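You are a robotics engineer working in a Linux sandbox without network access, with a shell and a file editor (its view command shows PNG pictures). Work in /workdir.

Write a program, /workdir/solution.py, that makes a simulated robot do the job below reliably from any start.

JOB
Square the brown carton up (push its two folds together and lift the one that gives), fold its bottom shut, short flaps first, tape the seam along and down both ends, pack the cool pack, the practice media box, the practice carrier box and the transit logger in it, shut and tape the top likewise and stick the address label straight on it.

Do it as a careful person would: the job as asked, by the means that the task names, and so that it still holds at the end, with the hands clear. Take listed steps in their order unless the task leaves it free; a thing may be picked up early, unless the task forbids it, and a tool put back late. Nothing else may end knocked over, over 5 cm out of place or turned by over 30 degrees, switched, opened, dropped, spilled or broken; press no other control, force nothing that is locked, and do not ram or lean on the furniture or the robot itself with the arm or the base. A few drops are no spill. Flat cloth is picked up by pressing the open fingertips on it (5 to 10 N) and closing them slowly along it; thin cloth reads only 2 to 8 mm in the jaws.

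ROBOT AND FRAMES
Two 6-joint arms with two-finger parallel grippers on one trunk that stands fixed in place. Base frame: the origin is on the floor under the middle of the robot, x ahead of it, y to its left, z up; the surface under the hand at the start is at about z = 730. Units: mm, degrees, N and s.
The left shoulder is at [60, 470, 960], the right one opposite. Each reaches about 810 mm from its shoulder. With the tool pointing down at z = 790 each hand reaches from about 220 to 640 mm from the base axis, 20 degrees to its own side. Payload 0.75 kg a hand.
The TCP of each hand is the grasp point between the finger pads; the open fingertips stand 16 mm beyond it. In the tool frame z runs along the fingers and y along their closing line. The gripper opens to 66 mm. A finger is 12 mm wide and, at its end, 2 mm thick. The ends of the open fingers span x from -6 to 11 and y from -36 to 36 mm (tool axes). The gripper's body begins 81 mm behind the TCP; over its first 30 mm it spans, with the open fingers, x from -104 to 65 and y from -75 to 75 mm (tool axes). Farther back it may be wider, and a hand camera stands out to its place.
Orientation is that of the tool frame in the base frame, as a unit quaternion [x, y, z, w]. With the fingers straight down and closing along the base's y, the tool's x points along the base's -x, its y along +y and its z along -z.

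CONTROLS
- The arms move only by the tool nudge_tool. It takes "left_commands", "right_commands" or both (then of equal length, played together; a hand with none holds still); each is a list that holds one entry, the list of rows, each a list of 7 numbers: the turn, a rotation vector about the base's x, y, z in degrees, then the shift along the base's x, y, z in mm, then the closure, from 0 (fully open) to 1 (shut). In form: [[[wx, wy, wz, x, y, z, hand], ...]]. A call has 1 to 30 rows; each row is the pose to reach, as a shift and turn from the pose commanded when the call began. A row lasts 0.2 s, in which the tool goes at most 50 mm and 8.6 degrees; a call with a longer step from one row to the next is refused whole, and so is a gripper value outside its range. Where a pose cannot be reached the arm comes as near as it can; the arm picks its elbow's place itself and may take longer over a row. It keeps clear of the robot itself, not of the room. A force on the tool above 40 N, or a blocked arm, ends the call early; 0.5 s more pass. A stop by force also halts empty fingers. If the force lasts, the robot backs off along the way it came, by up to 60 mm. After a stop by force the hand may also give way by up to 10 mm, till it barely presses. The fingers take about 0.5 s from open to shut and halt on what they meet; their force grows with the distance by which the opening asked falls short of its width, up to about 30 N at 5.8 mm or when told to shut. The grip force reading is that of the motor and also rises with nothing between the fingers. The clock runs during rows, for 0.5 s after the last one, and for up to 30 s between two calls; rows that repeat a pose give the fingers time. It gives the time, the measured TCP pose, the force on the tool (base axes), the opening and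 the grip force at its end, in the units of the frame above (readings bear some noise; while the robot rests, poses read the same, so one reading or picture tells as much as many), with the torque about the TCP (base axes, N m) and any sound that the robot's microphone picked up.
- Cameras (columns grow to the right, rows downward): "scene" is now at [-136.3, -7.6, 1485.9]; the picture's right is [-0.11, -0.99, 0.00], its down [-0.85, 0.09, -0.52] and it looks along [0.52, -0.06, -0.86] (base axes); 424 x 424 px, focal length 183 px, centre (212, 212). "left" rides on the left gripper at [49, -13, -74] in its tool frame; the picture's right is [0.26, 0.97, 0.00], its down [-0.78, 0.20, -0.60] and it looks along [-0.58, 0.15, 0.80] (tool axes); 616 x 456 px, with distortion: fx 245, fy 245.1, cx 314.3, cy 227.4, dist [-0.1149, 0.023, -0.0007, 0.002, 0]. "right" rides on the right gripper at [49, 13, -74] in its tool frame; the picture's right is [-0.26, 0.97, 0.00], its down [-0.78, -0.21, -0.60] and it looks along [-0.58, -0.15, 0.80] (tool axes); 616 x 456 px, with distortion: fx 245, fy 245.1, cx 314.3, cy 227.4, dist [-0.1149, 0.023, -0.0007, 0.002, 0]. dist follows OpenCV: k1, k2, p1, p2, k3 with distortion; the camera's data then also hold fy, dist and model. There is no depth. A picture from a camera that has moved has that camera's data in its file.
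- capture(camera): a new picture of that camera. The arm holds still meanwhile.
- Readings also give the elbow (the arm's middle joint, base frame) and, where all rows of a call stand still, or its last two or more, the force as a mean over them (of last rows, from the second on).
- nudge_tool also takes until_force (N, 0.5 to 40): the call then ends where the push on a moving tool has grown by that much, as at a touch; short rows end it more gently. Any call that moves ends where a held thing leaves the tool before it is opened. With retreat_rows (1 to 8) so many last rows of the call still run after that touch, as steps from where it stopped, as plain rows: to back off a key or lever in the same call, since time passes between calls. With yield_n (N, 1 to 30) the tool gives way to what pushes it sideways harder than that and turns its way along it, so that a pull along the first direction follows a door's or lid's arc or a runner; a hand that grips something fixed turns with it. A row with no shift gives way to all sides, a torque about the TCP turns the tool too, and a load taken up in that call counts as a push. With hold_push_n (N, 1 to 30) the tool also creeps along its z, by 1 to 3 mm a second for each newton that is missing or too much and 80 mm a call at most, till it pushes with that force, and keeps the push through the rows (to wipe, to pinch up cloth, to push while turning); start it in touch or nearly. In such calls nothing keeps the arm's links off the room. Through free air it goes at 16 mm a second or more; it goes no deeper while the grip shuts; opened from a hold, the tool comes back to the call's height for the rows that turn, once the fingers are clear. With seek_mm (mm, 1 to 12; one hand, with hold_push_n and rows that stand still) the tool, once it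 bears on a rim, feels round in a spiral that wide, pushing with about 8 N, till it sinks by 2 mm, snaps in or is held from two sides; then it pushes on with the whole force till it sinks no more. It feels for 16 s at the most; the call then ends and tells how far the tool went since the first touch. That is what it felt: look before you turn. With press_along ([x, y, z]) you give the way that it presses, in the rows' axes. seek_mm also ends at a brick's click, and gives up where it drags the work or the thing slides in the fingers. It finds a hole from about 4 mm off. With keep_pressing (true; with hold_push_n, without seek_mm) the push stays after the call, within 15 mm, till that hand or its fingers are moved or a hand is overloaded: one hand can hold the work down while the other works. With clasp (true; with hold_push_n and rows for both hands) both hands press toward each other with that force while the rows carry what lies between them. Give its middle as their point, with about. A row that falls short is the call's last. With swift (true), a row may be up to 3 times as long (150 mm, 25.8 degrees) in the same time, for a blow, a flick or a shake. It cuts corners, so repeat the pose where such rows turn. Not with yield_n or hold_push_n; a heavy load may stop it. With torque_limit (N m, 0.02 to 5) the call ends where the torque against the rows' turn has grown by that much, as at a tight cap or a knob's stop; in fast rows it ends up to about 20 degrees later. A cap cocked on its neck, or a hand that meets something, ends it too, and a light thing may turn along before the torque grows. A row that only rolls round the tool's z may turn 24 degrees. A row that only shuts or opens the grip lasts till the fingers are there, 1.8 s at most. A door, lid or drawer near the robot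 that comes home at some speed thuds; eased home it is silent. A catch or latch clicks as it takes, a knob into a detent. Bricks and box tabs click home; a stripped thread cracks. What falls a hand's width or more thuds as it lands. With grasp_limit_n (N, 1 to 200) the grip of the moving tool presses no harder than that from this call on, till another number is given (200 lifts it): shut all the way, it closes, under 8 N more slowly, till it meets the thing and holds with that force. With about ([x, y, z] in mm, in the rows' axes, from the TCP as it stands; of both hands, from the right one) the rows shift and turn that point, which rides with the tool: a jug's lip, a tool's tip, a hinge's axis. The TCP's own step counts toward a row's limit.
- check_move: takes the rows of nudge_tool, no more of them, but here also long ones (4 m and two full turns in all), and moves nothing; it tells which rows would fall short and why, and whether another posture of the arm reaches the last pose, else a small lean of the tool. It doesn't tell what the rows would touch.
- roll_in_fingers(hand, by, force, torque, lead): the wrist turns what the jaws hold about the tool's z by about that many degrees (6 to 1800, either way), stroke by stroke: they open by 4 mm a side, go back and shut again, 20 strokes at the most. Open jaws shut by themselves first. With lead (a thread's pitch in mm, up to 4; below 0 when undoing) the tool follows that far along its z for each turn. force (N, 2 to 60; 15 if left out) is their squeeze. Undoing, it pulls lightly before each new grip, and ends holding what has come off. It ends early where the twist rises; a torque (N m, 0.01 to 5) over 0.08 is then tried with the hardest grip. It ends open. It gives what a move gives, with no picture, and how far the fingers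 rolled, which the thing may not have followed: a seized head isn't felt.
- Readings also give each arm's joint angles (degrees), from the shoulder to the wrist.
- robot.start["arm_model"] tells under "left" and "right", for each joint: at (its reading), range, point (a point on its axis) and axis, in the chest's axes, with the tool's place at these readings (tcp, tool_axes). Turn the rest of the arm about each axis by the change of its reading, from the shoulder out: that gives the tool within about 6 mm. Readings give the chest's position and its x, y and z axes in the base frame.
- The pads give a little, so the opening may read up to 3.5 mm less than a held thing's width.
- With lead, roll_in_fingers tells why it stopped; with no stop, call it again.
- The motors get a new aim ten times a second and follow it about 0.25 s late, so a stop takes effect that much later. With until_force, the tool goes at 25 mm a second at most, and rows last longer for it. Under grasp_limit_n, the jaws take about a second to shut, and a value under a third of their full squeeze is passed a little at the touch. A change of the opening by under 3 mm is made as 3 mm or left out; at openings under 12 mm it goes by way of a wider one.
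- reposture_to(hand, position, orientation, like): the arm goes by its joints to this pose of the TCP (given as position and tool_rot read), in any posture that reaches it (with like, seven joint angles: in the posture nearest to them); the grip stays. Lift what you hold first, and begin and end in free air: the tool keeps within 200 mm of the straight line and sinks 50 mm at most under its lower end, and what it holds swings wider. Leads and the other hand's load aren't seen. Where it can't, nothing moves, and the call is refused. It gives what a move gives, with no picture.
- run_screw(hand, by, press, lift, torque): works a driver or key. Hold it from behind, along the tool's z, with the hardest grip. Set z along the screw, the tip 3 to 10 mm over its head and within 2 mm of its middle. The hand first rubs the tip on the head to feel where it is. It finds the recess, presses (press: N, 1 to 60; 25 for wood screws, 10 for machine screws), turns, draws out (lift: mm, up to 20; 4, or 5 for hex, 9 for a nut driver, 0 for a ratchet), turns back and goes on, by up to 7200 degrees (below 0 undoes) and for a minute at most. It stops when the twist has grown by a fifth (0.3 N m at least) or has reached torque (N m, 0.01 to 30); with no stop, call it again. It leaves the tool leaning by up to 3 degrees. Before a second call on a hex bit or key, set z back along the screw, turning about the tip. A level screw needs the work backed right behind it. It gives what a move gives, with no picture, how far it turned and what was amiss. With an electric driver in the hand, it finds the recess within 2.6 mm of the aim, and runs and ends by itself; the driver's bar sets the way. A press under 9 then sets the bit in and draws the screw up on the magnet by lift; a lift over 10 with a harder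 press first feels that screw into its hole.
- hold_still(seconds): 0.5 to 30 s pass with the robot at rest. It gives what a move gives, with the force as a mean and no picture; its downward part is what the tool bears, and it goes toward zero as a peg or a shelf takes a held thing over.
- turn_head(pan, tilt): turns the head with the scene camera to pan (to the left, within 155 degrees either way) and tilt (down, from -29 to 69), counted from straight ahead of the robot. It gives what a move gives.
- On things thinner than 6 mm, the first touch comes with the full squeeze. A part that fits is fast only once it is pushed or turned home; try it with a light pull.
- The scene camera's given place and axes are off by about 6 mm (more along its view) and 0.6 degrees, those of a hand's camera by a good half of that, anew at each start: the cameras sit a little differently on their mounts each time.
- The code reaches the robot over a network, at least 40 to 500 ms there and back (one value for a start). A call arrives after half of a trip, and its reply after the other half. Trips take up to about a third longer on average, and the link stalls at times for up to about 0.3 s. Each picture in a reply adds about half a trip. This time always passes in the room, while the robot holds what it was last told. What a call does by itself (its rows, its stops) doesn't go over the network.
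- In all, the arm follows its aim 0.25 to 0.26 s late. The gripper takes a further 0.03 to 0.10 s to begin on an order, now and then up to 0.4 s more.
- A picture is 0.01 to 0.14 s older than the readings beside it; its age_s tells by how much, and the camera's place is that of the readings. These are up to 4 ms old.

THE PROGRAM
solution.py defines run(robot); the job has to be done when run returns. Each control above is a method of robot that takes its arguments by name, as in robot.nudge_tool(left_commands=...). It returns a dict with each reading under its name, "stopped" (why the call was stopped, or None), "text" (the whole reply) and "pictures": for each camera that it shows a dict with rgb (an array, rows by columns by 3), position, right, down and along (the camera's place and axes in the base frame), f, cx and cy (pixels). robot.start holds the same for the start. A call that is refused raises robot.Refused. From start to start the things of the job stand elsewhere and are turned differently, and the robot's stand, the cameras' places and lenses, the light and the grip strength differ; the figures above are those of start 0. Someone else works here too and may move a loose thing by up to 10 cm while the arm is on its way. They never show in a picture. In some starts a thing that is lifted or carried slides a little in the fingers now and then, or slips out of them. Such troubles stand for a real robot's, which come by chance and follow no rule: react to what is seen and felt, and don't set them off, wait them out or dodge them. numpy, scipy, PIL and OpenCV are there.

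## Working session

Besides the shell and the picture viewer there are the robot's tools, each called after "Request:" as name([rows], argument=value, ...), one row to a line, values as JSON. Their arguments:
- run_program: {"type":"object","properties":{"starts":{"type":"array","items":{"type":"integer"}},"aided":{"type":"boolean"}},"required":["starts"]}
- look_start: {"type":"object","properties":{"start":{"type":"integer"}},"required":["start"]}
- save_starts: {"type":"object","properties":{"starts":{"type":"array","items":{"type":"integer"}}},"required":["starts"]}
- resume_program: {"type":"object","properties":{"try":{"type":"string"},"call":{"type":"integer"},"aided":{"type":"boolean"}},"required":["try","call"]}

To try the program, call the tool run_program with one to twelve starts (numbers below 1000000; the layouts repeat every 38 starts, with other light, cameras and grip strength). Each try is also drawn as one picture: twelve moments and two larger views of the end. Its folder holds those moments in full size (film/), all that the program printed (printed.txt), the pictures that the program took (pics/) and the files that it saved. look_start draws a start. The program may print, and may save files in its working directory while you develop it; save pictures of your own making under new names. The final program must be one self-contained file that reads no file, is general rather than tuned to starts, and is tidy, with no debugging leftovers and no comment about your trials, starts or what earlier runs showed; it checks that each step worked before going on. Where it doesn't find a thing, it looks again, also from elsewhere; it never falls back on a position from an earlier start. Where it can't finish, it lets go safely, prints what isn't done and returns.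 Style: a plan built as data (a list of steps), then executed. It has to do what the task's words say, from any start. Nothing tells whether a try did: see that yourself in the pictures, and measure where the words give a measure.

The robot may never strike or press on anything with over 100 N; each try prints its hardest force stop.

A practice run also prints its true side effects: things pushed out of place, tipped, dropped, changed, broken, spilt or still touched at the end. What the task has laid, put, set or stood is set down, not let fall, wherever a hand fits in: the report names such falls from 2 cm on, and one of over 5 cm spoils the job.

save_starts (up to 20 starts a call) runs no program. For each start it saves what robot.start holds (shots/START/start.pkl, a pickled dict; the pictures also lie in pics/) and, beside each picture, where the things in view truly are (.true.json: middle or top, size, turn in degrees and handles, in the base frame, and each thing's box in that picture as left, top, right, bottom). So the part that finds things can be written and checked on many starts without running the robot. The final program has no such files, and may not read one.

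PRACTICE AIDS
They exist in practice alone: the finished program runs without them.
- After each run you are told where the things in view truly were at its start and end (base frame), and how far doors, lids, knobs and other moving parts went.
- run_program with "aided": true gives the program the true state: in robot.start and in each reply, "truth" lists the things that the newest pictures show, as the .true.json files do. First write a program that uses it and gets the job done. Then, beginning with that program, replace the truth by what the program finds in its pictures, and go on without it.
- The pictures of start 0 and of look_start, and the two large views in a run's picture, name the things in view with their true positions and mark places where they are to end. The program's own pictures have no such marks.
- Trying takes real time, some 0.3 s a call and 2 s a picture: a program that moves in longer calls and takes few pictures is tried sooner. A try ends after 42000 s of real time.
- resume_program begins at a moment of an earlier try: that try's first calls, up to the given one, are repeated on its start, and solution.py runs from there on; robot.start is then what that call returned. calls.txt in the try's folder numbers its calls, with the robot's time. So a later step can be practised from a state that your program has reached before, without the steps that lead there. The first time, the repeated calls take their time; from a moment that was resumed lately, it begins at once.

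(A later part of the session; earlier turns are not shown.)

Request:
run_program(starts=[8,9,11,17,39,41,45,51,52,53,56,57], aided=true)

```text
start 8: the program ran to its end; ended at 1441 s after 874 calls; force stops 3, the hardest at 40 N; side effects: none; picture: runs/105_start8/film.png
truly, at the start (base frame, mm): brown carton middle [291.0, 33.0, 732.0], turned -81.0 degrees; cool pack middle [427.0, 391.0, 742.0], turned 11.0 degrees; brown carton inside top [247.0, 26.0, 808.0], turned -81.0 degrees; practice media box middle [261.0, 434.0, 749.0], turned 133.0 degrees; practice carrier box middle [345.0, 239.0, 743.0], turned 42.0 degrees; transit logger middle [484.0, 134.0, 739.0], turned -47.0 degrees; address label middle [268.0, -507.0, 806.0], turned -110.0 degrees; brown carton back wall middle [315.0, -115.0, 741.0], turned to 178.0 degrees (shut 90.0, open 0.0); brown carton back top flap middle [403.0, -101.0, 741.0], turned to 0.0 degrees (shut 90.0, open 0.0); brown carton front top flap middle [379.0, 47.0, 732.0], turned to 0.0 degrees (shut 90.0, open 0.0); brown carton left wall middle [286.0, 67.0, 738.0], turned to 2.0 degrees (shut 90.0, open 0.0); brown carton left top flap middle [369.0, 81.0, 738.0], turned to 0.0 degrees (shut 90.0, open 0.0); brown carton back bottom flap middle [228.0, -129.0, 741.0], turned to 0.0 degrees (shut 90.0, open 0.0); brown carton front bottom flap middle [204.0, 18.0, 732.0], turned to 0.0 degrees (shut 90.0, open 0.0); brown carton left bottom flap middle [202.0, 54.0, 738.0], turned to 0.0 degrees (shut 90.0, open 0.0); blue tape gun middle [436.0, -337.0, 759.0], turned 1.0 degrees
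truly, at the end (base frame, mm): brown carton middle [483.0, -89.0, 782.0], turned -70.0 degrees; address label middle [268.0, -507.0, 806.0], turned -110.0 degrees; blue tape gun middle [444.0, -338.0, 759.0], turned 5.0 degrees; brown carton right top flap middle [437.0, -187.0, 829.0], turned to 89.8 degrees (shut 90.0, open 0.0); brown carton right wall middle [451.0, -222.0, 782.0], turned to 88.2 degrees (shut 90.0, open 0.0); brown carton left wall middle [373.0, -13.0, 782.0], turned to 88.2 degrees (shut 90.0, open 0.0); brown carton left top flap middle [387.0, -48.0, 829.0], turned to 89.8 degrees (shut 90.0, open 0.0); brown carton back top flap middle [376.0, -133.0, 833.0], turned to 90.1 degrees (shut 90.0, open 0.0); brown carton front top flap middle [447.0, -102.0, 833.0], turned to 90.1 degrees (shut 90.0, open 0.0); brown carton back wall middle [341.0, -146.0, 782.0], turned to 91.8 degrees (shut 90.0, open 0.0); label feeder middle [292.0, -516.0, 767.0], turned -110.0 degrees; carton leaflet middle [737.0, 43.0, 863.0], turned -82.0 degrees
truly, parts that move: brown carton back wall turns from 90 (shut) to 0 (open) degrees: 178 at the start, 45 to 178 on the way, 91.8 at the end; brown carton back top flap turns from 90 (shut) to 0 (open) degrees: 0 at the start, -31.1 to 90.3 on the way, 90.1 at the end; brown carton front top flap turns from 90 (shut) to 0 (open) degrees: 0 at the start, -43.6 to 90.4 on the way, 90.1 at the end; brown carton left wall turns from 90 (shut) to 0 (open) degrees: 2 at the start, 2 to 135 on the way, 88.2 at the end; brown carton left top flap turns from 90 (shut) to 0 (open) degrees: 0 at the start, 0 to 114.6 on the way, 89.8 at the end; brown carton back bottom flap turns from 90 (shut) to 0 (open) degrees: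 0 at the start, -0.4 to 90.3 on the way, 90 at the end; brown carton front bottom flap turns from 90 (shut) to 0 (open) degrees: 0 at the start, 0 to 90.3 on the way, 90 at the end; brown carton left bottom flap turns from 90 (shut) to 0 (open) degrees: 0 at the start, 0 to 115.9 on the way, 89.7 at the end
tape the top: no tape comes off the gun
letting go: stopped in row 3 (right hand): the force on the tool passed its limit at 40 N
letting go: stopped in row 3 (right hand): the force on the tool passed its limit at 40 N
tape the top: <<run_path>.Thing object at 0x7f576ef4d160>
tape the top: <<run_path>.Thing object at 0x7f576ef4d160>
tape the top: <<run_path>.Thing object at 0x7f576ef4d160>
tape the top: <<run_path>.Thing object at 0x7f576ef4d160>
GAVE UP at 17

start 9: the program ran to its end; ended at 1301 s after 748 calls; force stops 0; side effects: none; picture: runs/105_start9/film.png
truly, at the start (base frame, mm): brown carton middle [435.0, -31.0, 732.0], turned -120.0 degrees; cool pack middle [320.0, 210.0, 742.0], turned -83.0 degrees; brown carton inside top [396.0, -8.0, 808.0], turned -120.0 degrees; practice media box middle [487.0, 405.0, 749.0], turned -81.0 degrees; practice carrier box middle [431.0, 213.0, 743.0], turned -57.0 degrees; transit logger middle [633.0, 275.0, 739.0], turned -65.0 degrees; address label middle [419.0, -577.0, 806.0], turned -114.0 degrees; brown carton back bottom flap middle [283.0, -116.0, 741.0], turned to 0.0 degrees (shut 90.0, open 0.0); brown carton back wall middle [360.0, -160.0, 741.0], turned to 178.0 degrees (shut 90.0, open 0.0); brown carton back top flap middle [437.0, -205.0, 741.0], turned to 0.0 degrees (shut 90.0, open 0.0); brown carton front bottom flap middle [358.0, 14.0, 732.0], turned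 to 0.0 degrees (shut 90.0, open 0.0); brown carton left bottom flap middle [379.0, 42.0, 738.0], turned to 0.0 degrees (shut 90.0, open 0.0); brown carton left wall middle [453.0, 0.0, 738.0], turned to 2.0 degrees (shut 90.0, open 0.0); brown carton front top flap middle [512.0, -75.0, 732.0], turned to 0.0 degrees (shut 90.0, open 0.0); brown carton left top flap middle [526.0, -43.0, 738.0], turned to 0.0 degrees (shut 90.0, open 0.0); blue tape gun middle [473.0, -366.0, 759.0], turned 24.0 degrees
truly, at the end (base frame, mm): brown carton middle [479.0, -94.0, 782.0], turned -72.0 degrees; address label middle [393.0, -124.0, 835.0], turned 18.0 degrees; label feeder middle [443.0, -588.0, 767.0], turned -114.0 degrees; blue tape gun middle [479.0, -367.0, 759.0], turned 23.0 degrees; brown carton right top flap middle [428.0, -188.0, 829.0], turned to 89.9 degrees (shut 90.0, open 0.0); brown carton right wall middle [439.0, -224.0, 782.0], turned to 89.8 degrees (shut 90.0, open 0.0); brown carton back top flap middle [369.0, -130.0, 833.0], turned to 90.2 degrees (shut 90.0, open 0.0); brown carton back wall middle [332.0, -141.0, 782.0], turned to 90.2 degrees (shut 90.0, open 0.0); brown carton front top flap middle [442.0, -106.0, 833.0], turned to 90.2 degrees (shut 90.0, open 0.0); brown carton left wall middle [372.0, -11.0, 782.0], turned to 89.8 degrees (shut 90.0, open 0.0); brown carton left top flap middle [383.0, -48.0, 829.0], turned to 89.9 degrees (shut 90.0, open 0.0)
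truly, parts that move: brown carton back bottom flap turns from 90 (shut) to 0 (open) degrees: 0 at the start, 0 to 90.3 on the way, 90 at the end; brown carton back wall turns from 90 (shut) to 0 (open) degrees: 178 at the start, 45 to 178 on the way, 90.2 at the end; brown carton back top flap turns from 90 (shut) to 0 (open) degrees: 0 at the start, -30.4 to 90.3 on the way, 90.2 at the end; brown carton front bottom flap turns from 90 (shut) to 0 (open) degrees: 0 at the start, 0 to 90.3 on the way, 90 at the end; brown carton left bottom flap turns from 90 (shut) to 0 (open) degrees: 0 at the start, 0 to 108.2 on the way, 89.7 at the end; brown carton left wall turns from 90 (shut) to 0 (open) degrees: 2 at the start, 2 to 135 on the way, 89.8 at the end; brown carton front top flap turns from 90 (shut) to 0 (open) degrees: 0 at the start, -42.3 to 90.3 on the way, 90.2 at the end; brown carton left top flap turns from 90 (shut) to 0 (open) degrees: 0 at the start, 0 to 109 on the way, 89.9 at the end

start 11: the program ran to its end; ended at 1241 s after 780 calls; force stops 0; side effects: none; picture: runs/105_start11/film.png
truly, at the start (base frame, mm): brown carton middle [478.0, 42.0, 732.0], turned -100.0 degrees; cool pack middle [552.0, 251.0, 742.0], turned -129.0 degrees; brown carton inside top [434.0, 50.0, 808.0], turned -100.0 degrees; practice media box middle [282.0, 371.0, 749.0], turned 99.0 degrees; practice carrier box middle [327.0, 278.0, 743.0], turned -9.0 degrees; transit logger middle [401.0, 369.0, 739.0], turned -120.0 degrees; address label middle [375.0, -485.0, 806.0], turned -90.0 degrees; brown carton back bottom flap middle [364.0, -90.0, 741.0], turned to 0.0 degrees (shut 90.0, open 0.0); brown carton back wall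 middle [452.0, -106.0, 741.0], turned to 178.0 degrees (shut 90.0, open 0.0); brown carton front bottom flap middle [391.0, 57.0, 732.0], turned to 0.0 degrees (shut 90.0, open 0.0); brown carton left bottom flap middle [401.0, 91.0, 738.0], turned to 0.0 degrees (shut 90.0, open 0.0); brown carton back top flap middle [539.0, -121.0, 741.0], turned to 0.0 degrees (shut 90.0, open 0.0); brown carton left wall middle [484.0, 76.0, 738.0], turned to 2.0 degrees (shut 90.0, open 0.0); brown carton front top flap middle [565.0, 26.0, 732.0], turned to 0.0 degrees (shut 90.0, open 0.0); brown carton left top flap middle [568.0, 61.0, 738.0], turned to 0.0 degrees (shut 90.0, open 0.0); blue tape gun middle [444.0, -341.0, 759.0], turned 10.0 degrees
truly, at the end (base frame, mm): brown carton middle [479.0, -94.0, 782.0], turned -73.0 degrees; address label middle [392.0, -116.0, 835.0], turned 15.0 degrees; label feeder middle [401.0, -485.0, 767.0], turned -90.0 degrees; blue tape gun middle [446.0, -342.0, 759.0], turned 10.0 degrees; brown carton right top flap middle [427.0, -187.0, 829.0], turned to 90.0 degrees (shut 90.0, open 0.0); brown carton right wall middle [438.0, -224.0, 782.0], turned to 89.8 degrees (shut 90.0, open 0.0); brown carton back top flap middle [369.0, -128.0, 833.0], turned to 90.3 degrees (shut 90.0, open 0.0); brown carton back wall middle [332.0, -139.0, 782.0], turned to 90.2 degrees (shut 90.0, open 0.0); brown carton front top flap middle [443.0, -105.0, 833.0], turned to 90.3 degrees (shut 90.0, open 0.0); brown carton left wall middle [373.0, -10.0, 782.0], turned to 89.8 degrees (shut 90.0, open 0.0); brown carton left top flap middle [384.0, -46.0, 829.0], turned to 90.0 degrees (shut 90.0, open 0.0)
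truly, parts that move: brown carton back bottom flap turns from 90 (shut) to 0 (open) degrees: 0 at the start, 0 to 90.3 on the way, 90 at the end; brown carton back wall turns from 90 (shut) to 0 (open) degrees: 178 at the start, 45 to 178 on the way, 90.2 at the end; brown carton front bottom flap turns from 90 (shut) to 0 (open) degrees: 0 at the start, 0 to 90.3 on the way, 90 at the end; brown carton left bottom flap turns from 90 (shut) to 0 (open) degrees: 0 at the start, 0 to 108.8 on the way, 89.7 at the end; brown carton back top flap turns from 90 (shut) to 0 (open) degrees: 0 at the start, -29.4 to 90.3 on the way, 90.3 at the end; brown carton left wall turns from 90 (shut) to 0 (open) degrees: 2 at the start, 2 to 135 on the way, 89.8 at the end; brown carton front top flap turns from 90 (shut) to 0 (open) degrees: 0 at the start, -41.3 to 90.3 on the way, 90.3 at the end; brown carton left top flap turns from 90 (shut) to 0 (open) degrees: 0 at the start, 0 to 109 on the way, 90 at the end

start 17: the program ran to its end; ended at 1762 s after 1023 calls; force stops 4, the hardest at 40 N; side effects: none; picture: runs/105_start17/film.png
truly, at the start (base frame, mm): brown carton middle [389.0, -73.0, 732.0], turned -81.0 degrees; cool pack middle [428.0, 172.0, 742.0], turned 39.0 degrees; brown carton inside top [345.0, -80.0, 808.0], turned -81.0 degrees; practice media box middle [403.0, 315.0, 749.0], turned 99.0 degrees; practice carrier box middle [548.0, 163.0, 743.0], turned 98.0 degrees; transit logger middle [291.0, 179.0, 739.0], turned -119.0 degrees; address label middle [357.0, -603.0, 806.0], turned -87.0 degrees; brown carton front bottom flap middle [301.0, -87.0, 732.0], turned to 0.0 degrees (shut 90.0, open 0.0);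 brown carton back bottom flap middle [324.0, -235.0, 741.0], turned to 0.0 degrees (shut 90.0, open 0.0); brown carton left bottom flap middle [299.0, -52.0, 738.0], turned to 0.0 degrees (shut 90.0, open 0.0); brown carton back wall middle [412.0, -221.0, 741.0], turned to 178.0 degrees (shut 90.0, open 0.0); brown carton left wall middle [383.0, -38.0, 738.0], turned to 2.0 degrees (shut 90.0, open 0.0); brown carton left top flap middle [467.0, -25.0, 738.0], turned to 0.0 degrees (shut 90.0, open 0.0); brown carton front top flap middle [477.0, -59.0, 732.0], turned to 0.0 degrees (shut 90.0, open 0.0); brown carton back top flap middle [500.0, -207.0, 741.0], turned to 0.0 degrees (shut 90.0, open 0.0); blue tape gun middle [491.0, -424.0, 759.0], turned 5.0 degrees
truly, at the end (base frame, mm): brown carton middle [484.0, -92.0, 782.0], turned -72.0 degrees; address label middle [398.0, -121.0, 835.0], turned 18.0 degrees; label feeder middle [383.0, -602.0, 767.0], turned -87.0 degrees; blue tape gun middle [497.0, -424.0, 759.0], turned 6.0 degrees; brown carton right top flap middle [434.0, -186.0, 829.0], turned to 90.0 degrees (shut 90.0, open 0.0); brown carton right wall middle [446.0, -222.0, 782.0], turned to 90.0 degrees (shut 90.0, open 0.0); brown carton back top flap middle [374.0, -128.0, 833.0], turned to 90.3 degrees (shut 90.0, open 0.0); brown carton back wall middle [338.0, -140.0, 782.0], turned to 90.0 degrees (shut 90.0, open 0.0); brown carton front top flap middle [448.0, -104.0, 833.0], turned to 90.2 degrees (shut 90.0, open 0.0); brown carton left wall middle [376.0, -10.0, 782.0], turned to 90.0 degrees (shut 90.0, open 0.0); brown carton left top flap middle [388.0, -46.0, 829.0], turned to 90.0 degrees (shut 90.0, open 0.0)
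truly, parts that move: brown carton front bottom flap turns from 90 (shut) to 0 (open) degrees: 0 at the start, 0 to 90.3 on the way, 90 at the end; brown carton back bottom flap turns from 90 (shut) to 0 (open) degrees: 0 at the start, 0 to 90.3 on the way, 90 at the end; brown carton left bottom flap turns from 90 (shut) to 0 (open) degrees: 0 at the start, 0 to 108.6 on the way, 89.7 at the end; brown carton back wall turns from 90 (shut) to 0 (open) degrees: 178 at the start, 45 to 178 on the way, 90 at the end; brown carton left wall turns from 90 (shut) to 0 (open) degrees: 2 at the start, 2 to 135 on the way, 90 at the end; brown carton left top flap turns from 90 (shut) to 0 (open) degrees: 0 at the start, -0.9 to 116.4 on the way, 90 at the end; brown carton front top flap turns from 90 (shut) to 0 (open) degrees: 0 at the start, -43 to 90.3 on the way, 90.2 at the end; brown carton back top flap turns from 90 (shut) to 0 (open) degrees: 0 at the start, -30.4 to 90.3 on the way, 90.3 at the end
tape the bottom: stopped in row 1 (right hand): the force on the tool passed its limit at 40 N
tape the bottom: no tape comes off the gun
tape the bottom: stopped in row 1 (right hand): the force on the tool passed its limit at 40 N

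start 39: the program ran to its end; ended at 1108 s after 749 calls; force stops 0; side effects: none; picture: runs/105_start39/film.png
truly, at the start (base frame, mm): brown carton middle [344.0, 5.0, 732.0], turned -74.0 degrees; cool pack middle [331.0, 243.0, 742.0], turned 36.0 degrees; brown carton inside top [301.0, -8.0, 808.0], turned -74.0 degrees; practice media box middle [375.0, 427.0, 749.0], turned 167.0 degrees; practice carrier box middle [465.0, 217.0, 743.0], turned 173.0 degrees; transit logger middle [586.0, 330.0, 739.0], turned -126.0 degrees; address label middle [384.0, -530.0, 806.0], turned -83.0 degrees; brown carton back wall middle [386.0, -139.0, 741.0], turned to 178.0 degrees (shut 90.0, open 0.0); brown carton back bottom flap middle [301.0, -164.0, 741.0], turned to 0.0 degrees (shut 90.0, open 0.0); brown carton back top flap middle [472.0, -114.0, 741.0], turned to 0.0 degrees (shut 90.0, open 0.0); brown carton front bottom flap middle [259.0, -20.0, 732.0], turned to 0.0 degrees (shut 90.0, open 0.0); brown carton left wall middle [334.0, 39.0, 738.0], turned to 2.0 degrees (shut 90.0, open 0.0); brown carton left bottom flap middle [253.0, 15.0, 738.0], turned to 0.0 degrees (shut 90.0, open 0.0); brown carton front top flap middle [429.0, 30.0, 732.0], turned to 0.0 degrees (shut 90.0, open 0.0); brown carton left top flap middle [416.0, 63.0, 738.0], turned to 0.0 degrees (shut 90.0, open 0.0); blue tape gun middle [426.0, -329.0, 759.0], turned 20.0 degrees
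truly, at the end (base frame, mm): brown carton middle [485.0, -87.0, 782.0], turned -71.0 degrees; address label middle [402.0, -108.0, 835.0], turned 16.0 degrees; label feeder middle [410.0, -527.0, 767.0], turned -83.0 degrees; blue tape gun middle [429.0, -329.0, 759.0], turned 19.0 degrees; brown carton right top flap middle [437.0, -182.0, 829.0], turned to 90.0 degrees (shut 90.0, open 0.0); brown carton right wall middle [450.0, -218.0, 782.0], turned to 89.4 degrees (shut 90.0, open 0.0); brown carton back top flap middle [377.0, -126.0, 833.0], turned to 90.3 degrees (shut 90.0, open 0.0); brown carton back wall middle [340.0, -139.0, 782.0], turned to 90.6 degrees (shut 90.0, open 0.0); brown carton front top flap middle [449.0, -99.0, 833.0], turned to 90.3 degrees (shut 90.0, open 0.0); brown carton left wall middle [376.0, -7.0, 782.0], turned to 89.4 degrees (shut 90.0, open 0.0); brown carton left top flap middle [389.0, -43.0, 829.0], turned to 90.0 degrees (shut 90.0, open 0.0)
truly, parts that move: brown carton back wall turns from 90 (shut) to 0 (open) degrees: 178 at the start, 45 to 178 on the way, 90.6 at the end; brown carton back bottom flap turns from 90 (shut) to 0 (open) degrees: 0 at the start, 0 to 90.3 on the way, 90 at the end; brown carton back top flap turns from 90 (shut) to 0 (open) degrees: 0 at the start, -30.1 to 90.3 on the way, 90.3 at the end; brown carton front bottom flap turns from 90 (shut) to 0 (open) degrees: 0 at the start, 0 to 90.3 on the way, 90 at the end; brown carton left wall turns from 90 (shut) to 0 (open) degrees: 2 at the start, 2 to 135 on the way, 89.4 at the end; brown carton left bottom flap turns from 90 (shut) to 0 (open) degrees: 0 at the start, 0 to 108.8 on the way, 89.7 at the end; brown carton front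 top flap turns from 90 (shut) to 0 (open) degrees: 0 at the start, -41.7 to 90.3 on the way, 90.3 at the end; brown carton left top flap turns from 90 (shut) to 0 (open) degrees: 0 at the start, 0 to 110.8 on the way, 90 at the end
open the flat carton: stopped in row 5 (left hand): the held thing left the tool

start 41: the program ran to its end; ended at 1220 s after 737 calls; force stops 0; side effects: none; picture: runs/105_start41/film.png
truly, at the start (base frame, mm): brown carton middle [420.0, -15.0, 732.0], turned -90.0 degrees; cool pack middle [367.0, 174.0, 742.0], turned 162.0 degrees; brown carton inside top [375.0, -15.0, 808.0], turned -90.0 degrees; practice media box middle [363.0, 392.0, 749.0], turned -106.0 degrees; practice carrier box middle [549.0, 256.0, 743.0], turned -108.0 degrees; transit logger middle [432.0, 276.0, 739.0], turned 107.0 degrees; address label middle [375.0, -535.0, 806.0], turned -90.0 degrees; brown carton back bottom flap middle [331.0, -165.0, 741.0], turned to 0.0 degrees (shut 90.0, open 0.0); brown carton back wall middle [420.0, -165.0, 741.0], turned to 178.0 degrees (shut 90.0, open 0.0); brown carton front bottom flap middle [331.0, -15.0, 732.0], turned to 0.0 degrees (shut 90.0, open 0.0); brown carton left bottom flap middle [335.0, 20.0, 738.0], turned to 0.0 degrees (shut 90.0, open 0.0); brown carton back top flap middle [509.0, -165.0, 741.0], turned to 0.0 degrees (shut 90.0, open 0.0); brown carton left wall middle [420.0, 20.0, 738.0], turned to 2.0 degrees (shut 90.0, open 0.0); brown carton left top flap middle [505.0, 20.0, 738.0], turned to 0.0 degrees (shut 90.0, open 0.0); brown carton front top flap middle [509.0, -15.0, 732.0], turned to 0.0 degrees (shut 90.0, open 0.0); blue tape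 gun middle [444.0, -391.0, 759.0], turned 10.0 degrees
truly, at the end (base frame, mm): brown carton middle [483.0, -89.0, 782.0], turned -72.0 degrees; address label middle [398.0, -121.0, 835.0], turned 19.0 degrees; label feeder middle [401.0, -535.0, 767.0], turned -90.0 degrees; blue tape gun middle [448.0, -391.0, 759.0], turned 9.0 degrees; brown carton right top flap middle [432.0, -186.0, 829.0], turned to 90.0 degrees (shut 90.0, open 0.0); brown carton right wall middle [445.0, -222.0, 782.0], turned to 87.6 degrees (shut 90.0, open 0.0); brown carton back top flap middle [375.0, -130.0, 833.0], turned to 90.3 degrees (shut 90.0, open 0.0); brown carton back wall middle [338.0, -142.0, 782.0], turned to 92.4 degrees (shut 90.0, open 0.0); brown carton front top flap middle [446.0, -101.0, 833.0], turned to 90.3 degrees (shut 90.0, open 0.0); brown carton left wall middle [376.0, -9.0, 782.0], turned to 87.6 degrees (shut 90.0, open 0.0); brown carton left top flap middle [389.0, -45.0, 829.0], turned to 90.0 degrees (shut 90.0, open 0.0)
truly, parts that move: brown carton back bottom flap turns from 90 (shut) to 0 (open) degrees: 0 at the start, -1.5 to 90.3 on the way, 90 at the end; brown carton back wall turns from 90 (shut) to 0 (open) degrees: 178 at the start, 45 to 178 on the way, 92.4 at the end; brown carton front bottom flap turns from 90 (shut) to 0 (open) degrees: 0 at the start, -1.5 to 90.3 on the way, 90 at the end; brown carton left bottom flap turns from 90 (shut) to 0 (open) degrees: 0 at the start, 0 to 108.1 on the way, 89.7 at the end; brown carton back top flap turns from 90 (shut) to 0 (open) degrees: 0 at the start, -30.4 to 90.3 on the way, 90.3 at the end; brown carton left wall turns from 90 (shut) to 0 (open) degrees: 2 at the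 start, 2 to 135 on the way, 87.6 at the end; brown carton left top flap turns from 90 (shut) to 0 (open) degrees: 0 at the start, 0 to 109.3 on the way, 90 at the end; brown carton front top flap turns from 90 (shut) to 0 (open) degrees: 0 at the start, -43.2 to 90.3 on the way, 90.3 at the end

start 45: the program ran to its end; ended at 1485 s after 830 calls; force stops 0; side effects: none; picture: runs/105_start45/film.png
truly, at the start (base frame, mm): brown carton middle [372.0, -43.0, 732.0], turned -71.0 degrees; cool pack middle [378.0, 202.0, 742.0], turned -176.0 degrees; brown carton inside top [330.0, -57.0, 808.0], turned -71.0 degrees; practice media box middle [381.0, 320.0, 749.0], turned 180.0 degrees; practice carrier box middle [560.0, 77.0, 743.0], turned 175.0 degrees; transit logger middle [506.0, 422.0, 739.0], turned -51.0 degrees; address label middle [382.0, -541.0, 806.0], turned -91.0 degrees; brown carton front bottom flap middle [288.0, -71.0, 732.0], turned to 0.0 degrees (shut 90.0, open 0.0); brown carton left bottom flap middle [280.0, -36.0, 738.0], turned to 0.0 degrees (shut 90.0, open 0.0); brown carton left wall middle [361.0, -9.0, 738.0], turned to 2.0 degrees (shut 90.0, open 0.0); brown carton back bottom flap middle [335.0, -213.0, 741.0], turned to 0.0 degrees (shut 90.0, open 0.0); brown carton back wall middle [420.0, -185.0, 741.0], turned to 178.0 degrees (shut 90.0, open 0.0); brown carton left top flap middle [441.0, 18.0, 738.0], turned to 0.0 degrees (shut 90.0, open 0.0); brown carton front top flap middle [456.0, -14.0, 732.0], turned to 0.0 degrees (shut 90.0, open 0.0); brown carton back top flap middle [504.0, -156.0, 741.0], turned to 0.0 degrees (shut 90.0, open 0.0); blue tape gun middle [460.0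, -375.0, 759.0], turned 2.0 degrees
truly, at the end (base frame, mm): brown carton middle [481.0, -90.0, 782.0], turned -72.0 degrees; address label middle [400.0, -121.0, 835.0], turned 18.0 degrees; label feeder middle [408.0, -542.0, 767.0], turned -91.0 degrees; blue tape gun middle [469.0, -380.0, 759.0], turned 3.0 degrees; brown carton right top flap middle [430.0, -186.0, 829.0], turned to 90.0 degrees (shut 90.0, open 0.0); brown carton right wall middle [442.0, -222.0, 782.0], turned to 88.9 degrees (shut 90.0, open 0.0); brown carton back top flap middle [372.0, -128.0, 833.0], turned to 90.3 degrees (shut 90.0, open 0.0); brown carton back wall middle [336.0, -140.0, 782.0], turned to 91.1 degrees (shut 90.0, open 0.0); brown carton front top flap middle [445.0, -102.0, 833.0], turned to 90.3 degrees (shut 90.0, open 0.0); brown carton left wall middle [374.0, -9.0, 782.0], turned to 88.9 degrees (shut 90.0, open 0.0); brown carton left top flap middle [386.0, -45.0, 829.0], turned to 90.0 degrees (shut 90.0, open 0.0)
truly, parts that move: brown carton front bottom flap turns from 90 (shut) to 0 (open) degrees: 0 at the start, 0 to 90.3 on the way, 90 at the end; brown carton left bottom flap turns from 90 (shut) to 0 (open) degrees: 0 at the start, 0 to 108.7 on the way, 89.7 at the end; brown carton left wall turns from 90 (shut) to 0 (open) degrees: 2 at the start, 2 to 135 on the way, 88.9 at the end; brown carton back bottom flap turns from 90 (shut) to 0 (open) degrees: 0 at the start, -0.5 to 90.3 on the way, 90 at the end; brown carton back wall turns from 90 (shut) to 0 (open) degrees: 178 at the start, 45 to 178 on the way, 91.1 at the end; brown carton left top flap turns from 90 (shut) to 0 (open) degrees: 0 at the start, 0 to 109.2 on the way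, 90 at the end; brown carton front top flap turns from 90 (shut) to 0 (open) degrees: 0 at the start, -40.7 to 90.3 on the way, 90.3 at the end; brown carton back top flap turns from 90 (shut) to 0 (open) degrees: 0 at the start, -32.8 to 90.3 on the way, 90.3 at the end

start 51: the program ran to its end; ended at 1218 s after 729 calls; force stops 0; side effects: none; picture: runs/105_start51/film.png
truly, at the start (base frame, mm): brown carton middle [370.0, 35.0, 732.0], turned -90.0 degrees; cool pack middle [318.0, 259.0, 742.0], turned 113.0 degrees; brown carton inside top [325.0, 35.0, 808.0], turned -90.0 degrees; practice media box middle [284.0, 453.0, 749.0], turned -33.0 degrees; practice carrier box middle [514.0, 202.0, 743.0], turned -33.0 degrees; transit logger middle [403.0, 440.0, 739.0], turned 143.0 degrees; address label middle [325.0, -485.0, 806.0], turned -90.0 degrees; brown carton back wall middle [370.0, -115.0, 741.0], turned to 178.0 degrees (shut 90.0, open 0.0); brown carton back bottom flap middle [281.0, -115.0, 741.0], turned to 0.0 degrees (shut 90.0, open 0.0); brown carton back top flap middle [459.0, -115.0, 741.0], turned to 0.0 degrees (shut 90.0, open 0.0); brown carton front bottom flap middle [281.0, 35.0, 732.0], turned to 0.0 degrees (shut 90.0, open 0.0); brown carton left wall middle [370.0, 70.0, 738.0], turned to 2.0 degrees (shut 90.0, open 0.0); brown carton left bottom flap middle [285.0, 70.0, 738.0], turned to 0.0 degrees (shut 90.0, open 0.0); brown carton front top flap middle [459.0, 35.0, 732.0], turned to 0.0 degrees (shut 90.0, open 0.0); brown carton left top flap middle [455.0, 70.0, 738.0], turned to 0.0 degrees (shut 90.0, open 0.0); blue tape gun middle [394.0, -341.0, 759.0], turned 10.0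 degrees
truly, at the end (base frame, mm): brown carton middle [479.0, -95.0, 782.0], turned -73.0 degrees; address label middle [394.0, -118.0, 835.0], turned 15.0 degrees; label feeder middle [351.0, -485.0, 767.0], turned -90.0 degrees; blue tape gun middle [401.0, -339.0, 759.0], turned 10.0 degrees; brown carton right top flap middle [427.0, -189.0, 829.0], turned to 89.9 degrees (shut 90.0, open 0.0); brown carton right wall middle [439.0, -225.0, 782.0], turned to 89.0 degrees (shut 90.0, open 0.0); brown carton back top flap middle [369.0, -131.0, 833.0], turned to 90.3 degrees (shut 90.0, open 0.0); brown carton back wall middle [333.0, -142.0, 782.0], turned to 91.0 degrees (shut 90.0, open 0.0); brown carton front top flap middle [443.0, -106.0, 833.0], turned to 90.2 degrees (shut 90.0, open 0.0); brown carton left wall middle [373.0, -11.0, 782.0], turned to 89.0 degrees (shut 90.0, open 0.0); brown carton left top flap middle [385.0, -47.0, 829.0], turned to 89.9 degrees (shut 90.0, open 0.0)
truly, parts that move: brown carton back wall turns from 90 (shut) to 0 (open) degrees: 178 at the start, 45 to 178 on the way, 91 at the end; brown carton back bottom flap turns from 90 (shut) to 0 (open) degrees: 0 at the start, 0 to 90.3 on the way, 90 at the end; brown carton back top flap turns from 90 (shut) to 0 (open) degrees: 0 at the start, -31.1 to 90.3 on the way, 90.3 at the end; brown carton front bottom flap turns from 90 (shut) to 0 (open) degrees: 0 at the start, 0 to 90.3 on the way, 90 at the end; brown carton left wall turns from 90 (shut) to 0 (open) degrees: 2 at the start, 2 to 135 on the way, 89 at the end; brown carton left bottom flap turns from 90 (shut) to 0 (open) degrees: 0 at the start, 0 to 108.4 on the way, 89.7 at the end; brown carton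 front top flap turns from 90 (shut) to 0 (open) degrees: 0 at the start, -40.7 to 90.3 on the way, 90.2 at the end; brown carton left top flap turns from 90 (shut) to 0 (open) degrees: 0 at the start, 0 to 111 on the way, 89.9 at the end

start 52: the program ran to its end; ended at 384 s after 256 calls; force stops 1, the hardest at 43 N; side effects: none; picture: runs/105_start52/film.png
truly, at the start (base frame, mm): brown carton middle [463.0, -82.0, 732.0], turned -86.0 degrees; cool pack middle [310.0, 312.0, 742.0], turned -128.0 degrees; brown carton inside top [418.0, -85.0, 808.0], turned -86.0 degrees; practice media box middle [458.0, 332.0, 749.0], turned -142.0 degrees; practice carrier box middle [512.0, 125.0, 743.0], turned -79.0 degrees; transit logger middle [331.0, 84.0, 739.0], turned 100.0 degrees; address label middle [426.0, -641.0, 806.0], turned -54.0 degrees; brown carton back bottom flap middle [384.0, -237.0, 741.0], turned to 0.0 degrees (shut 90.0, open 0.0); brown carton back wall middle [473.0, -231.0, 741.0], turned to 178.0 degrees (shut 90.0, open 0.0); brown carton front bottom flap middle [374.0, -88.0, 732.0], turned to 0.0 degrees (shut 90.0, open 0.0); brown carton left bottom flap middle [376.0, -52.0, 738.0], turned to 0.0 degrees (shut 90.0, open 0.0); blue tape gun middle [437.0, -417.0, 759.0], turned 10.0 degrees; brown carton back top flap middle [561.0, -226.0, 741.0], turned to 0.0 degrees (shut 90.0, open 0.0); brown carton left wall middle [461.0, -47.0, 738.0], turned to 2.0 degrees (shut 90.0, open 0.0); brown carton left top flap middle [545.0, -41.0, 738.0], turned to 0.0 degrees (shut 90.0, open 0.0); carton leaflet middle [744.0, -208.0, 863.0], turned -88.0 degrees
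truly, at the end (base frame, mm): brown carton middle [346.0, -14.0, 856.0], turned -69.0 degrees; cool pack middle [310.0, 312.0, 742.0], turned -128.0 degrees; brown carton inside top [417.0, 14.0, 901.0], turned -69.0 degrees; practice media box middle [458.0, 332.0, 749.0], turned -142.0 degrees; practice carrier box middle [564.0, 251.0, 743.0], turned -45.0 degrees; transit logger middle [463.0, 235.0, 739.0], turned -179.0 degrees; address label middle [426.0, -641.0, 806.0], turned -54.0 degrees; brown carton left wall middle [378.0, 117.0, 856.0], turned to 88.9 degrees (shut 90.0, open 0.0); brown carton left bottom flap middle [391.0, 81.0, 905.0], turned to 87.7 degrees (shut 90.0, open 0.0); brown carton right bottom flap middle [445.0, -56.0, 905.0], turned to 87.2 degrees (shut 90.0, open 0.0); brown carton right wall middle [459.0, -92.0, 856.0], turned to 88.9 degrees (shut 90.0, open 0.0); brown carton front bottom flap middle [373.0, -4.0, 932.0], turned to 48.4 degrees (shut 90.0, open 0.0); brown carton back bottom flap middle [467.0, 30.0, 936.0], turned to 40.6 degrees (shut 90.0, open 0.0); brown carton left top flap middle [377.0, 117.0, 771.0], turned to 0.0 degrees (shut 90.0, open 0.0); brown carton right top flap middle [458.0, -92.0, 771.0], turned to 0.1 degrees (shut 90.0, open 0.0); brown carton back wall middle [490.0, 39.0, 856.0], turned to 91.1 degrees (shut 90.0, open 0.0)
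truly, parts that move: brown carton back bottom flap turns from 90 (shut) to 0 (open) degrees: 0 at the start, 0 to 90.3 on the way, 40.6 at the end; brown carton back wall turns from 90 (shut) to 0 (open) degrees: 178 at the start, 45 to 178 on the way, 91.1 at the end; brown carton front bottom flap turns from 90 (shut) to 0 (open) degrees: 0 at the start, 0 to 90.3 on the way, 48.4 at the end; brown carton left bottom flap turns from 90 (shut) to 0 (open) degrees: 0 at the start, 0 to 108.6 on the way, 87.7 at the end; brown carton back top flap turns from 90 (shut) to 0 (open) degrees: 0 at the start, -9.4 to 6.2 on the way, 2 at the end; brown carton left wall turns from 90 (shut) to 0 (open) degrees: 2 at the start, 2 to 135 on the way, 88.9 at the end; brown carton left top flap turns from 90 (shut) to 0 (open) degrees: 0 at the start, 0 to 0 on the way, 0 at the end; brown carton front top flap turns from 90 (shut) to 0 (open) degrees: 0 at the start, -3.1 to 3.4 on the way, -0.9 at the end
fold the near bottom flap: the long flaps spring back too far
fold the near bottom flap: the long flaps spring back too far
fold the near bottom flap: stopped in row 29 (right hand): the force on the tool passed its limit at 43 N
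GAVE UP at 6

start 53: the program ran to its end; ended at 1442 s after 753 calls; force stops 0; side effects: none; picture: runs/105_start53/film.png
truly, at the start (base frame, mm): brown carton middle [470.0, -11.0, 732.0], turned -105.0 degrees; cool pack middle [563.0, 246.0, 742.0], turned 115.0 degrees; brown carton inside top [427.0, 1.0, 808.0], turned -105.0 degrees; practice media box middle [370.0, 288.0, 749.0], turned -113.0 degrees; practice carrier box middle [413.0, 179.0, 743.0], turned -146.0 degrees; transit logger middle [265.0, 219.0, 739.0], turned 67.0 degrees; address label middle [375.0, -535.0, 806.0], turned -90.0 degrees; brown carton back bottom flap middle [346.0, -133.0, 741.0], turned to 0.0 degrees (shut 90.0, open 0.0); brown carton left bottom flap middle [397.0, 45.0, 738.0], turned to 0.0 degrees (shut 90.0, open 0.0); brown carton back wall middle [432.0, -156.0, 741.0], turned to 178.0 degrees (shut 90.0, open 0.0); brown carton front bottom flap middle [385.0, 12.0, 732.0], turned to 0.0 degrees (shut 90.0, open 0.0); brown carton left wall middle [479.0, 23.0, 738.0], turned to 2.0 degrees (shut 90.0, open 0.0); brown carton back top flap middle [518.0, -178.0, 741.0], turned to 0.0 degrees (shut 90.0, open 0.0); brown carton left top flap middle [561.0, 1.0, 738.0], turned to 0.0 degrees (shut 90.0, open 0.0); brown carton front top flap middle [556.0, -34.0, 732.0], turned to 0.0 degrees (shut 90.0, open 0.0); blue tape gun middle [444.0, -391.0, 759.0], turned 10.0 degrees
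truly, at the end (base frame, mm): brown carton middle [486.0, -86.0, 782.0], turned -69.0 degrees; address label middle [405.0, -115.0, 835.0], turned 21.0 degrees; label feeder middle [401.0, -535.0, 767.0], turned -90.0 degrees; blue tape gun middle [450.0, -392.0, 759.0], turned 9.0 degrees; brown carton right top flap middle [440.0, -183.0, 829.0], turned to 89.9 degrees (shut 90.0, open 0.0); brown carton right wall middle [454.0, -218.0, 782.0], turned to 89.6 degrees (shut 90.0, open 0.0); brown carton back top flap middle [379.0, -128.0, 833.0], turned to 90.2 degrees (shut 90.0, open 0.0); brown carton back wall middle [343.0, -141.0, 782.0], turned to 90.4 degrees (shut 90.0, open 0.0); brown carton front top flap middle [451.0, -100.0, 833.0], turned to 90.2 degrees (shut 90.0, open 0.0); brown carton left wall middle [375.0, -9.0, 782.0], turned to 89.6 degrees (shut 90.0, open 0.0); brown carton left top flap middle [389.0, -45.0, 829.0], turned to 89.9 degrees (shut 90.0, open 0.0)
truly, parts that move: brown carton back bottom flap turns from 90 (shut) to 0 (open) degrees: 0 at the start, 0 to 90.3 on the way, 90 at the end; brown carton left bottom flap turns from 90 (shut) to 0 (open) degrees: 0 at the start, 0 to 108.5 on the way, 89.7 at the end; brown carton back wall turns from 90 (shut) to 0 (open) degrees: 178 at the start, 45 to 178 on the way, 90.4 at the end; brown carton front bottom flap turns from 90 (shut) to 0 (open) degrees: 0 at the start, 0 to 90.3 on the way, 90 at the end; brown carton left wall turns from 90 (shut) to 0 (open) degrees: 2 at the start, 2 to 135 on the way, 89.6 at the end; brown carton back top flap turns from 90 (shut) to 0 (open) degrees: 0 at the start, -29.2 to 90.3 on the way, 90.2 at the end; brown carton left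 top flap turns from 90 (shut) to 0 (open) degrees: 0 at the start, 0 to 108.9 on the way, 89.9 at the end; brown carton front top flap turns from 90 (shut) to 0 (open) degrees: 0 at the start, -39.3 to 90.3 on the way, 90.2 at the end

start 56: the program ran to its end; ended at 1267 s after 898 calls; force stops 0; side effects: none; picture: runs/105_start56/film.png
truly, at the start (base frame, mm): brown carton middle [442.0, 77.0, 732.0], turned -99.0 degrees; cool pack middle [413.0, 399.0, 742.0], turned -87.0 degrees; brown carton inside top [398.0, 84.0, 808.0], turned -99.0 degrees; practice media box middle [492.0, 517.0, 749.0], turned -47.0 degrees; practice carrier box middle [490.0, 285.0, 743.0], turned 168.0 degrees; transit logger middle [301.0, 316.0, 739.0], turned -87.0 degrees; address label middle [411.0, -482.0, 806.0], turned -98.0 degrees; brown carton back bottom flap middle [332.0, -57.0, 741.0], turned to 0.0 degrees (shut 90.0, open 0.0); brown carton back wall middle [419.0, -71.0, 741.0], turned to 178.0 degrees (shut 90.0, open 0.0); brown carton front bottom flap middle [355.0, 91.0, 732.0], turned to 0.0 degrees (shut 90.0, open 0.0); brown carton left bottom flap middle [364.0, 125.0, 738.0], turned to 0.0 degrees (shut 90.0, open 0.0); brown carton left wall middle [448.0, 112.0, 738.0], turned to 2.0 degrees (shut 90.0, open 0.0); brown carton left top flap middle [532.0, 99.0, 738.0], turned to 0.0 degrees (shut 90.0, open 0.0); brown carton back top flap middle [507.0, -84.0, 741.0], turned to 0.0 degrees (shut 90.0, open 0.0); brown carton front top flap middle [530.0, 64.0, 732.0], turned to 0.0 degrees (shut 90.0, open 0.0); carton leaflet middle [770.0, 123.0, 863.0], turned -94.0 degrees
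truly, at the end (base frame, mm): brown carton middle [488.0, -89.0, 782.0], turned -72.0 degrees; address label middle [406.0, -116.0, 835.0], turned 19.0 degrees; label feeder middle [481.0, -498.0, 767.0], turned -112.0 degrees; blue tape gun middle [460.0, -322.0, 759.0], turned -5.0 degrees; brown carton right top flap middle [438.0, -183.0, 829.0], turned to 90.0 degrees (shut 90.0, open 0.0); brown carton right wall middle [450.0, -220.0, 782.0], turned to 89.8 degrees (shut 90.0, open 0.0); brown carton back top flap middle [379.0, -126.0, 833.0], turned to 90.3 degrees (shut 90.0, open 0.0); brown carton back wall middle [342.0, -138.0, 782.0], turned to 90.2 degrees (shut 90.0, open 0.0); brown carton front top flap middle [452.0, -101.0, 833.0], turned to 90.3 degrees (shut 90.0, open 0.0); brown carton left wall middle [380.0, -7.0, 782.0], turned to 89.8 degrees (shut 90.0, open 0.0); brown carton left top flap middle [392.0, -43.0, 829.0], turned to 90.0 degrees (shut 90.0, open 0.0)
truly, parts that move: brown carton back bottom flap turns from 90 (shut) to 0 (open) degrees: 0 at the start, 0 to 90.3 on the way, 90 at the end; brown carton back wall turns from 90 (shut) to 0 (open) degrees: 178 at the start, 45 to 178 on the way, 90.2 at the end; brown carton front bottom flap turns from 90 (shut) to 0 (open) degrees: 0 at the start, 0 to 90.3 on the way, 90 at the end; brown carton left bottom flap turns from 90 (shut) to 0 (open) degrees: 0 at the start, 0 to 108.8 on the way, 89.7 at the end; brown carton left wall turns from 90 (shut) to 0 (open) degrees: 2 at the start, 2 to 135 on the way, 89.8 at the end; brown carton left top flap turns from 90 (shut) to 0 (open) degrees: 0 at the start, 0 to 108.7 on the way, 90 at the end; brown carton back top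 flap turns from 90 (shut) to 0 (open) degrees: 0 at the start, -32.8 to 90.3 on the way, 90.3 at the end; brown carton front top flap turns from 90 (shut) to 0 (open) degrees: 0 at the start, -41 to 90.3 on the way, 90.3 at the end
tape the bottom: the tape has gaps
putting the tape gun back: stopped in row 28 (right hand): the arm was blocked (hand on something outside)

start 57: the program ran to its end; ended at 1067 s after 737 calls; force stops 0; side effects: none; picture: runs/105_start57/film.png
truly, at the start (base frame, mm): brown carton middle [410.0, -29.0, 732.0], turned -92.0 degrees; cool pack middle [353.0, 244.0, 742.0], turned 2.0 degrees; brown carton inside top [365.0, -27.0, 808.0], turned -92.0 degrees; practice media box middle [412.0, 423.0, 749.0], turned 166.0 degrees; practice carrier box middle [480.0, 211.0, 743.0], turned -71.0 degrees; transit logger middle [533.0, 326.0, 739.0], turned -61.0 degrees; address label middle [340.0, -570.0, 806.0], turned -88.0 degrees; brown carton back bottom flap middle [315.0, -175.0, 741.0], turned to 0.0 degrees (shut 90.0, open 0.0); brown carton back wall middle [404.0, -178.0, 741.0], turned to 178.0 degrees (shut 90.0, open 0.0); brown carton front bottom flap middle [321.0, -25.0, 732.0], turned to 0.0 degrees (shut 90.0, open 0.0); brown carton left bottom flap middle [326.0, 10.0, 738.0], turned to 0.0 degrees (shut 90.0, open 0.0); brown carton left wall middle [411.0, 6.0, 738.0], turned to 2.0 degrees (shut 90.0, open 0.0); brown carton back top flap middle [493.0, -182.0, 741.0], turned to 0.0 degrees (shut 90.0, open 0.0); brown carton front top flap middle [499.0, -32.0, 732.0], turned to 0.0 degrees (shut 90.0, open 0.0); brown carton left top flap middle [496.0, 3.0, 738.0],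 turned to 0.0 degrees (shut 90.0, open 0.0); blue tape gun middle [424.0, -371.0, 759.0], turned 14.0 degrees
truly, at the end (base frame, mm): brown carton middle [479.0, -91.0, 782.0], turned -71.0 degrees; address label middle [393.0, -121.0, 835.0], turned 16.0 degrees; label feeder middle [366.0, -569.0, 767.0], turned -87.0 degrees; blue tape gun middle [429.0, -372.0, 759.0], turned 13.0 degrees; brown carton right top flap middle [430.0, -187.0, 829.0], turned to 90.0 degrees (shut 90.0, open 0.0); brown carton right wall middle [443.0, -223.0, 782.0], turned to 88.8 degrees (shut 90.0, open 0.0); brown carton back top flap middle [371.0, -131.0, 833.0], turned to 90.3 degrees (shut 90.0, open 0.0); brown carton back wall middle [335.0, -144.0, 782.0], turned to 91.2 degrees (shut 90.0, open 0.0); brown carton front top flap middle [443.0, -103.0, 833.0], turned to 90.2 degrees (shut 90.0, open 0.0); brown carton left wall middle [370.0, -12.0, 782.0], turned to 88.8 degrees (shut 90.0, open 0.0); brown carton left top flap middle [383.0, -47.0, 829.0], turned to 90.0 degrees (shut 90.0, open 0.0)
truly, parts that move: brown carton back bottom flap turns from 90 (shut) to 0 (open) degrees: 0 at the start, 0 to 90.3 on the way, 90 at the end; brown carton back wall turns from 90 (shut) to 0 (open) degrees: 178 at the start, 45 to 178 on the way, 91.2 at the end; brown carton front bottom flap turns from 90 (shut) to 0 (open) degrees: 0 at the start, -0.1 to 90.3 on the way, 90 at the end; brown carton left bottom flap turns from 90 (shut) to 0 (open) degrees: 0 at the start, 0 to 108.2 on the way, 89.7 at the end; brown carton left wall turns from 90 (shut) to 0 (open) degrees: 2 at the start, 2 to 135 on the way, 88.8 at the end; brown carton back top flap turns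 from 90 (shut) to 0 (open) degrees: 0 at the start, -31.3 to 90.3 on the way, 90.3 at the end; brown carton front top flap turns from 90 (shut) to 0 (open) degrees: 0 at the start, -41.1 to 90.3 on the way, 90.2 at the end; brown carton left top flap turns from 90 (shut) to 0 (open) degrees: 0 at the start, -0.2 to 108.8 on the way, 90 at the end
```

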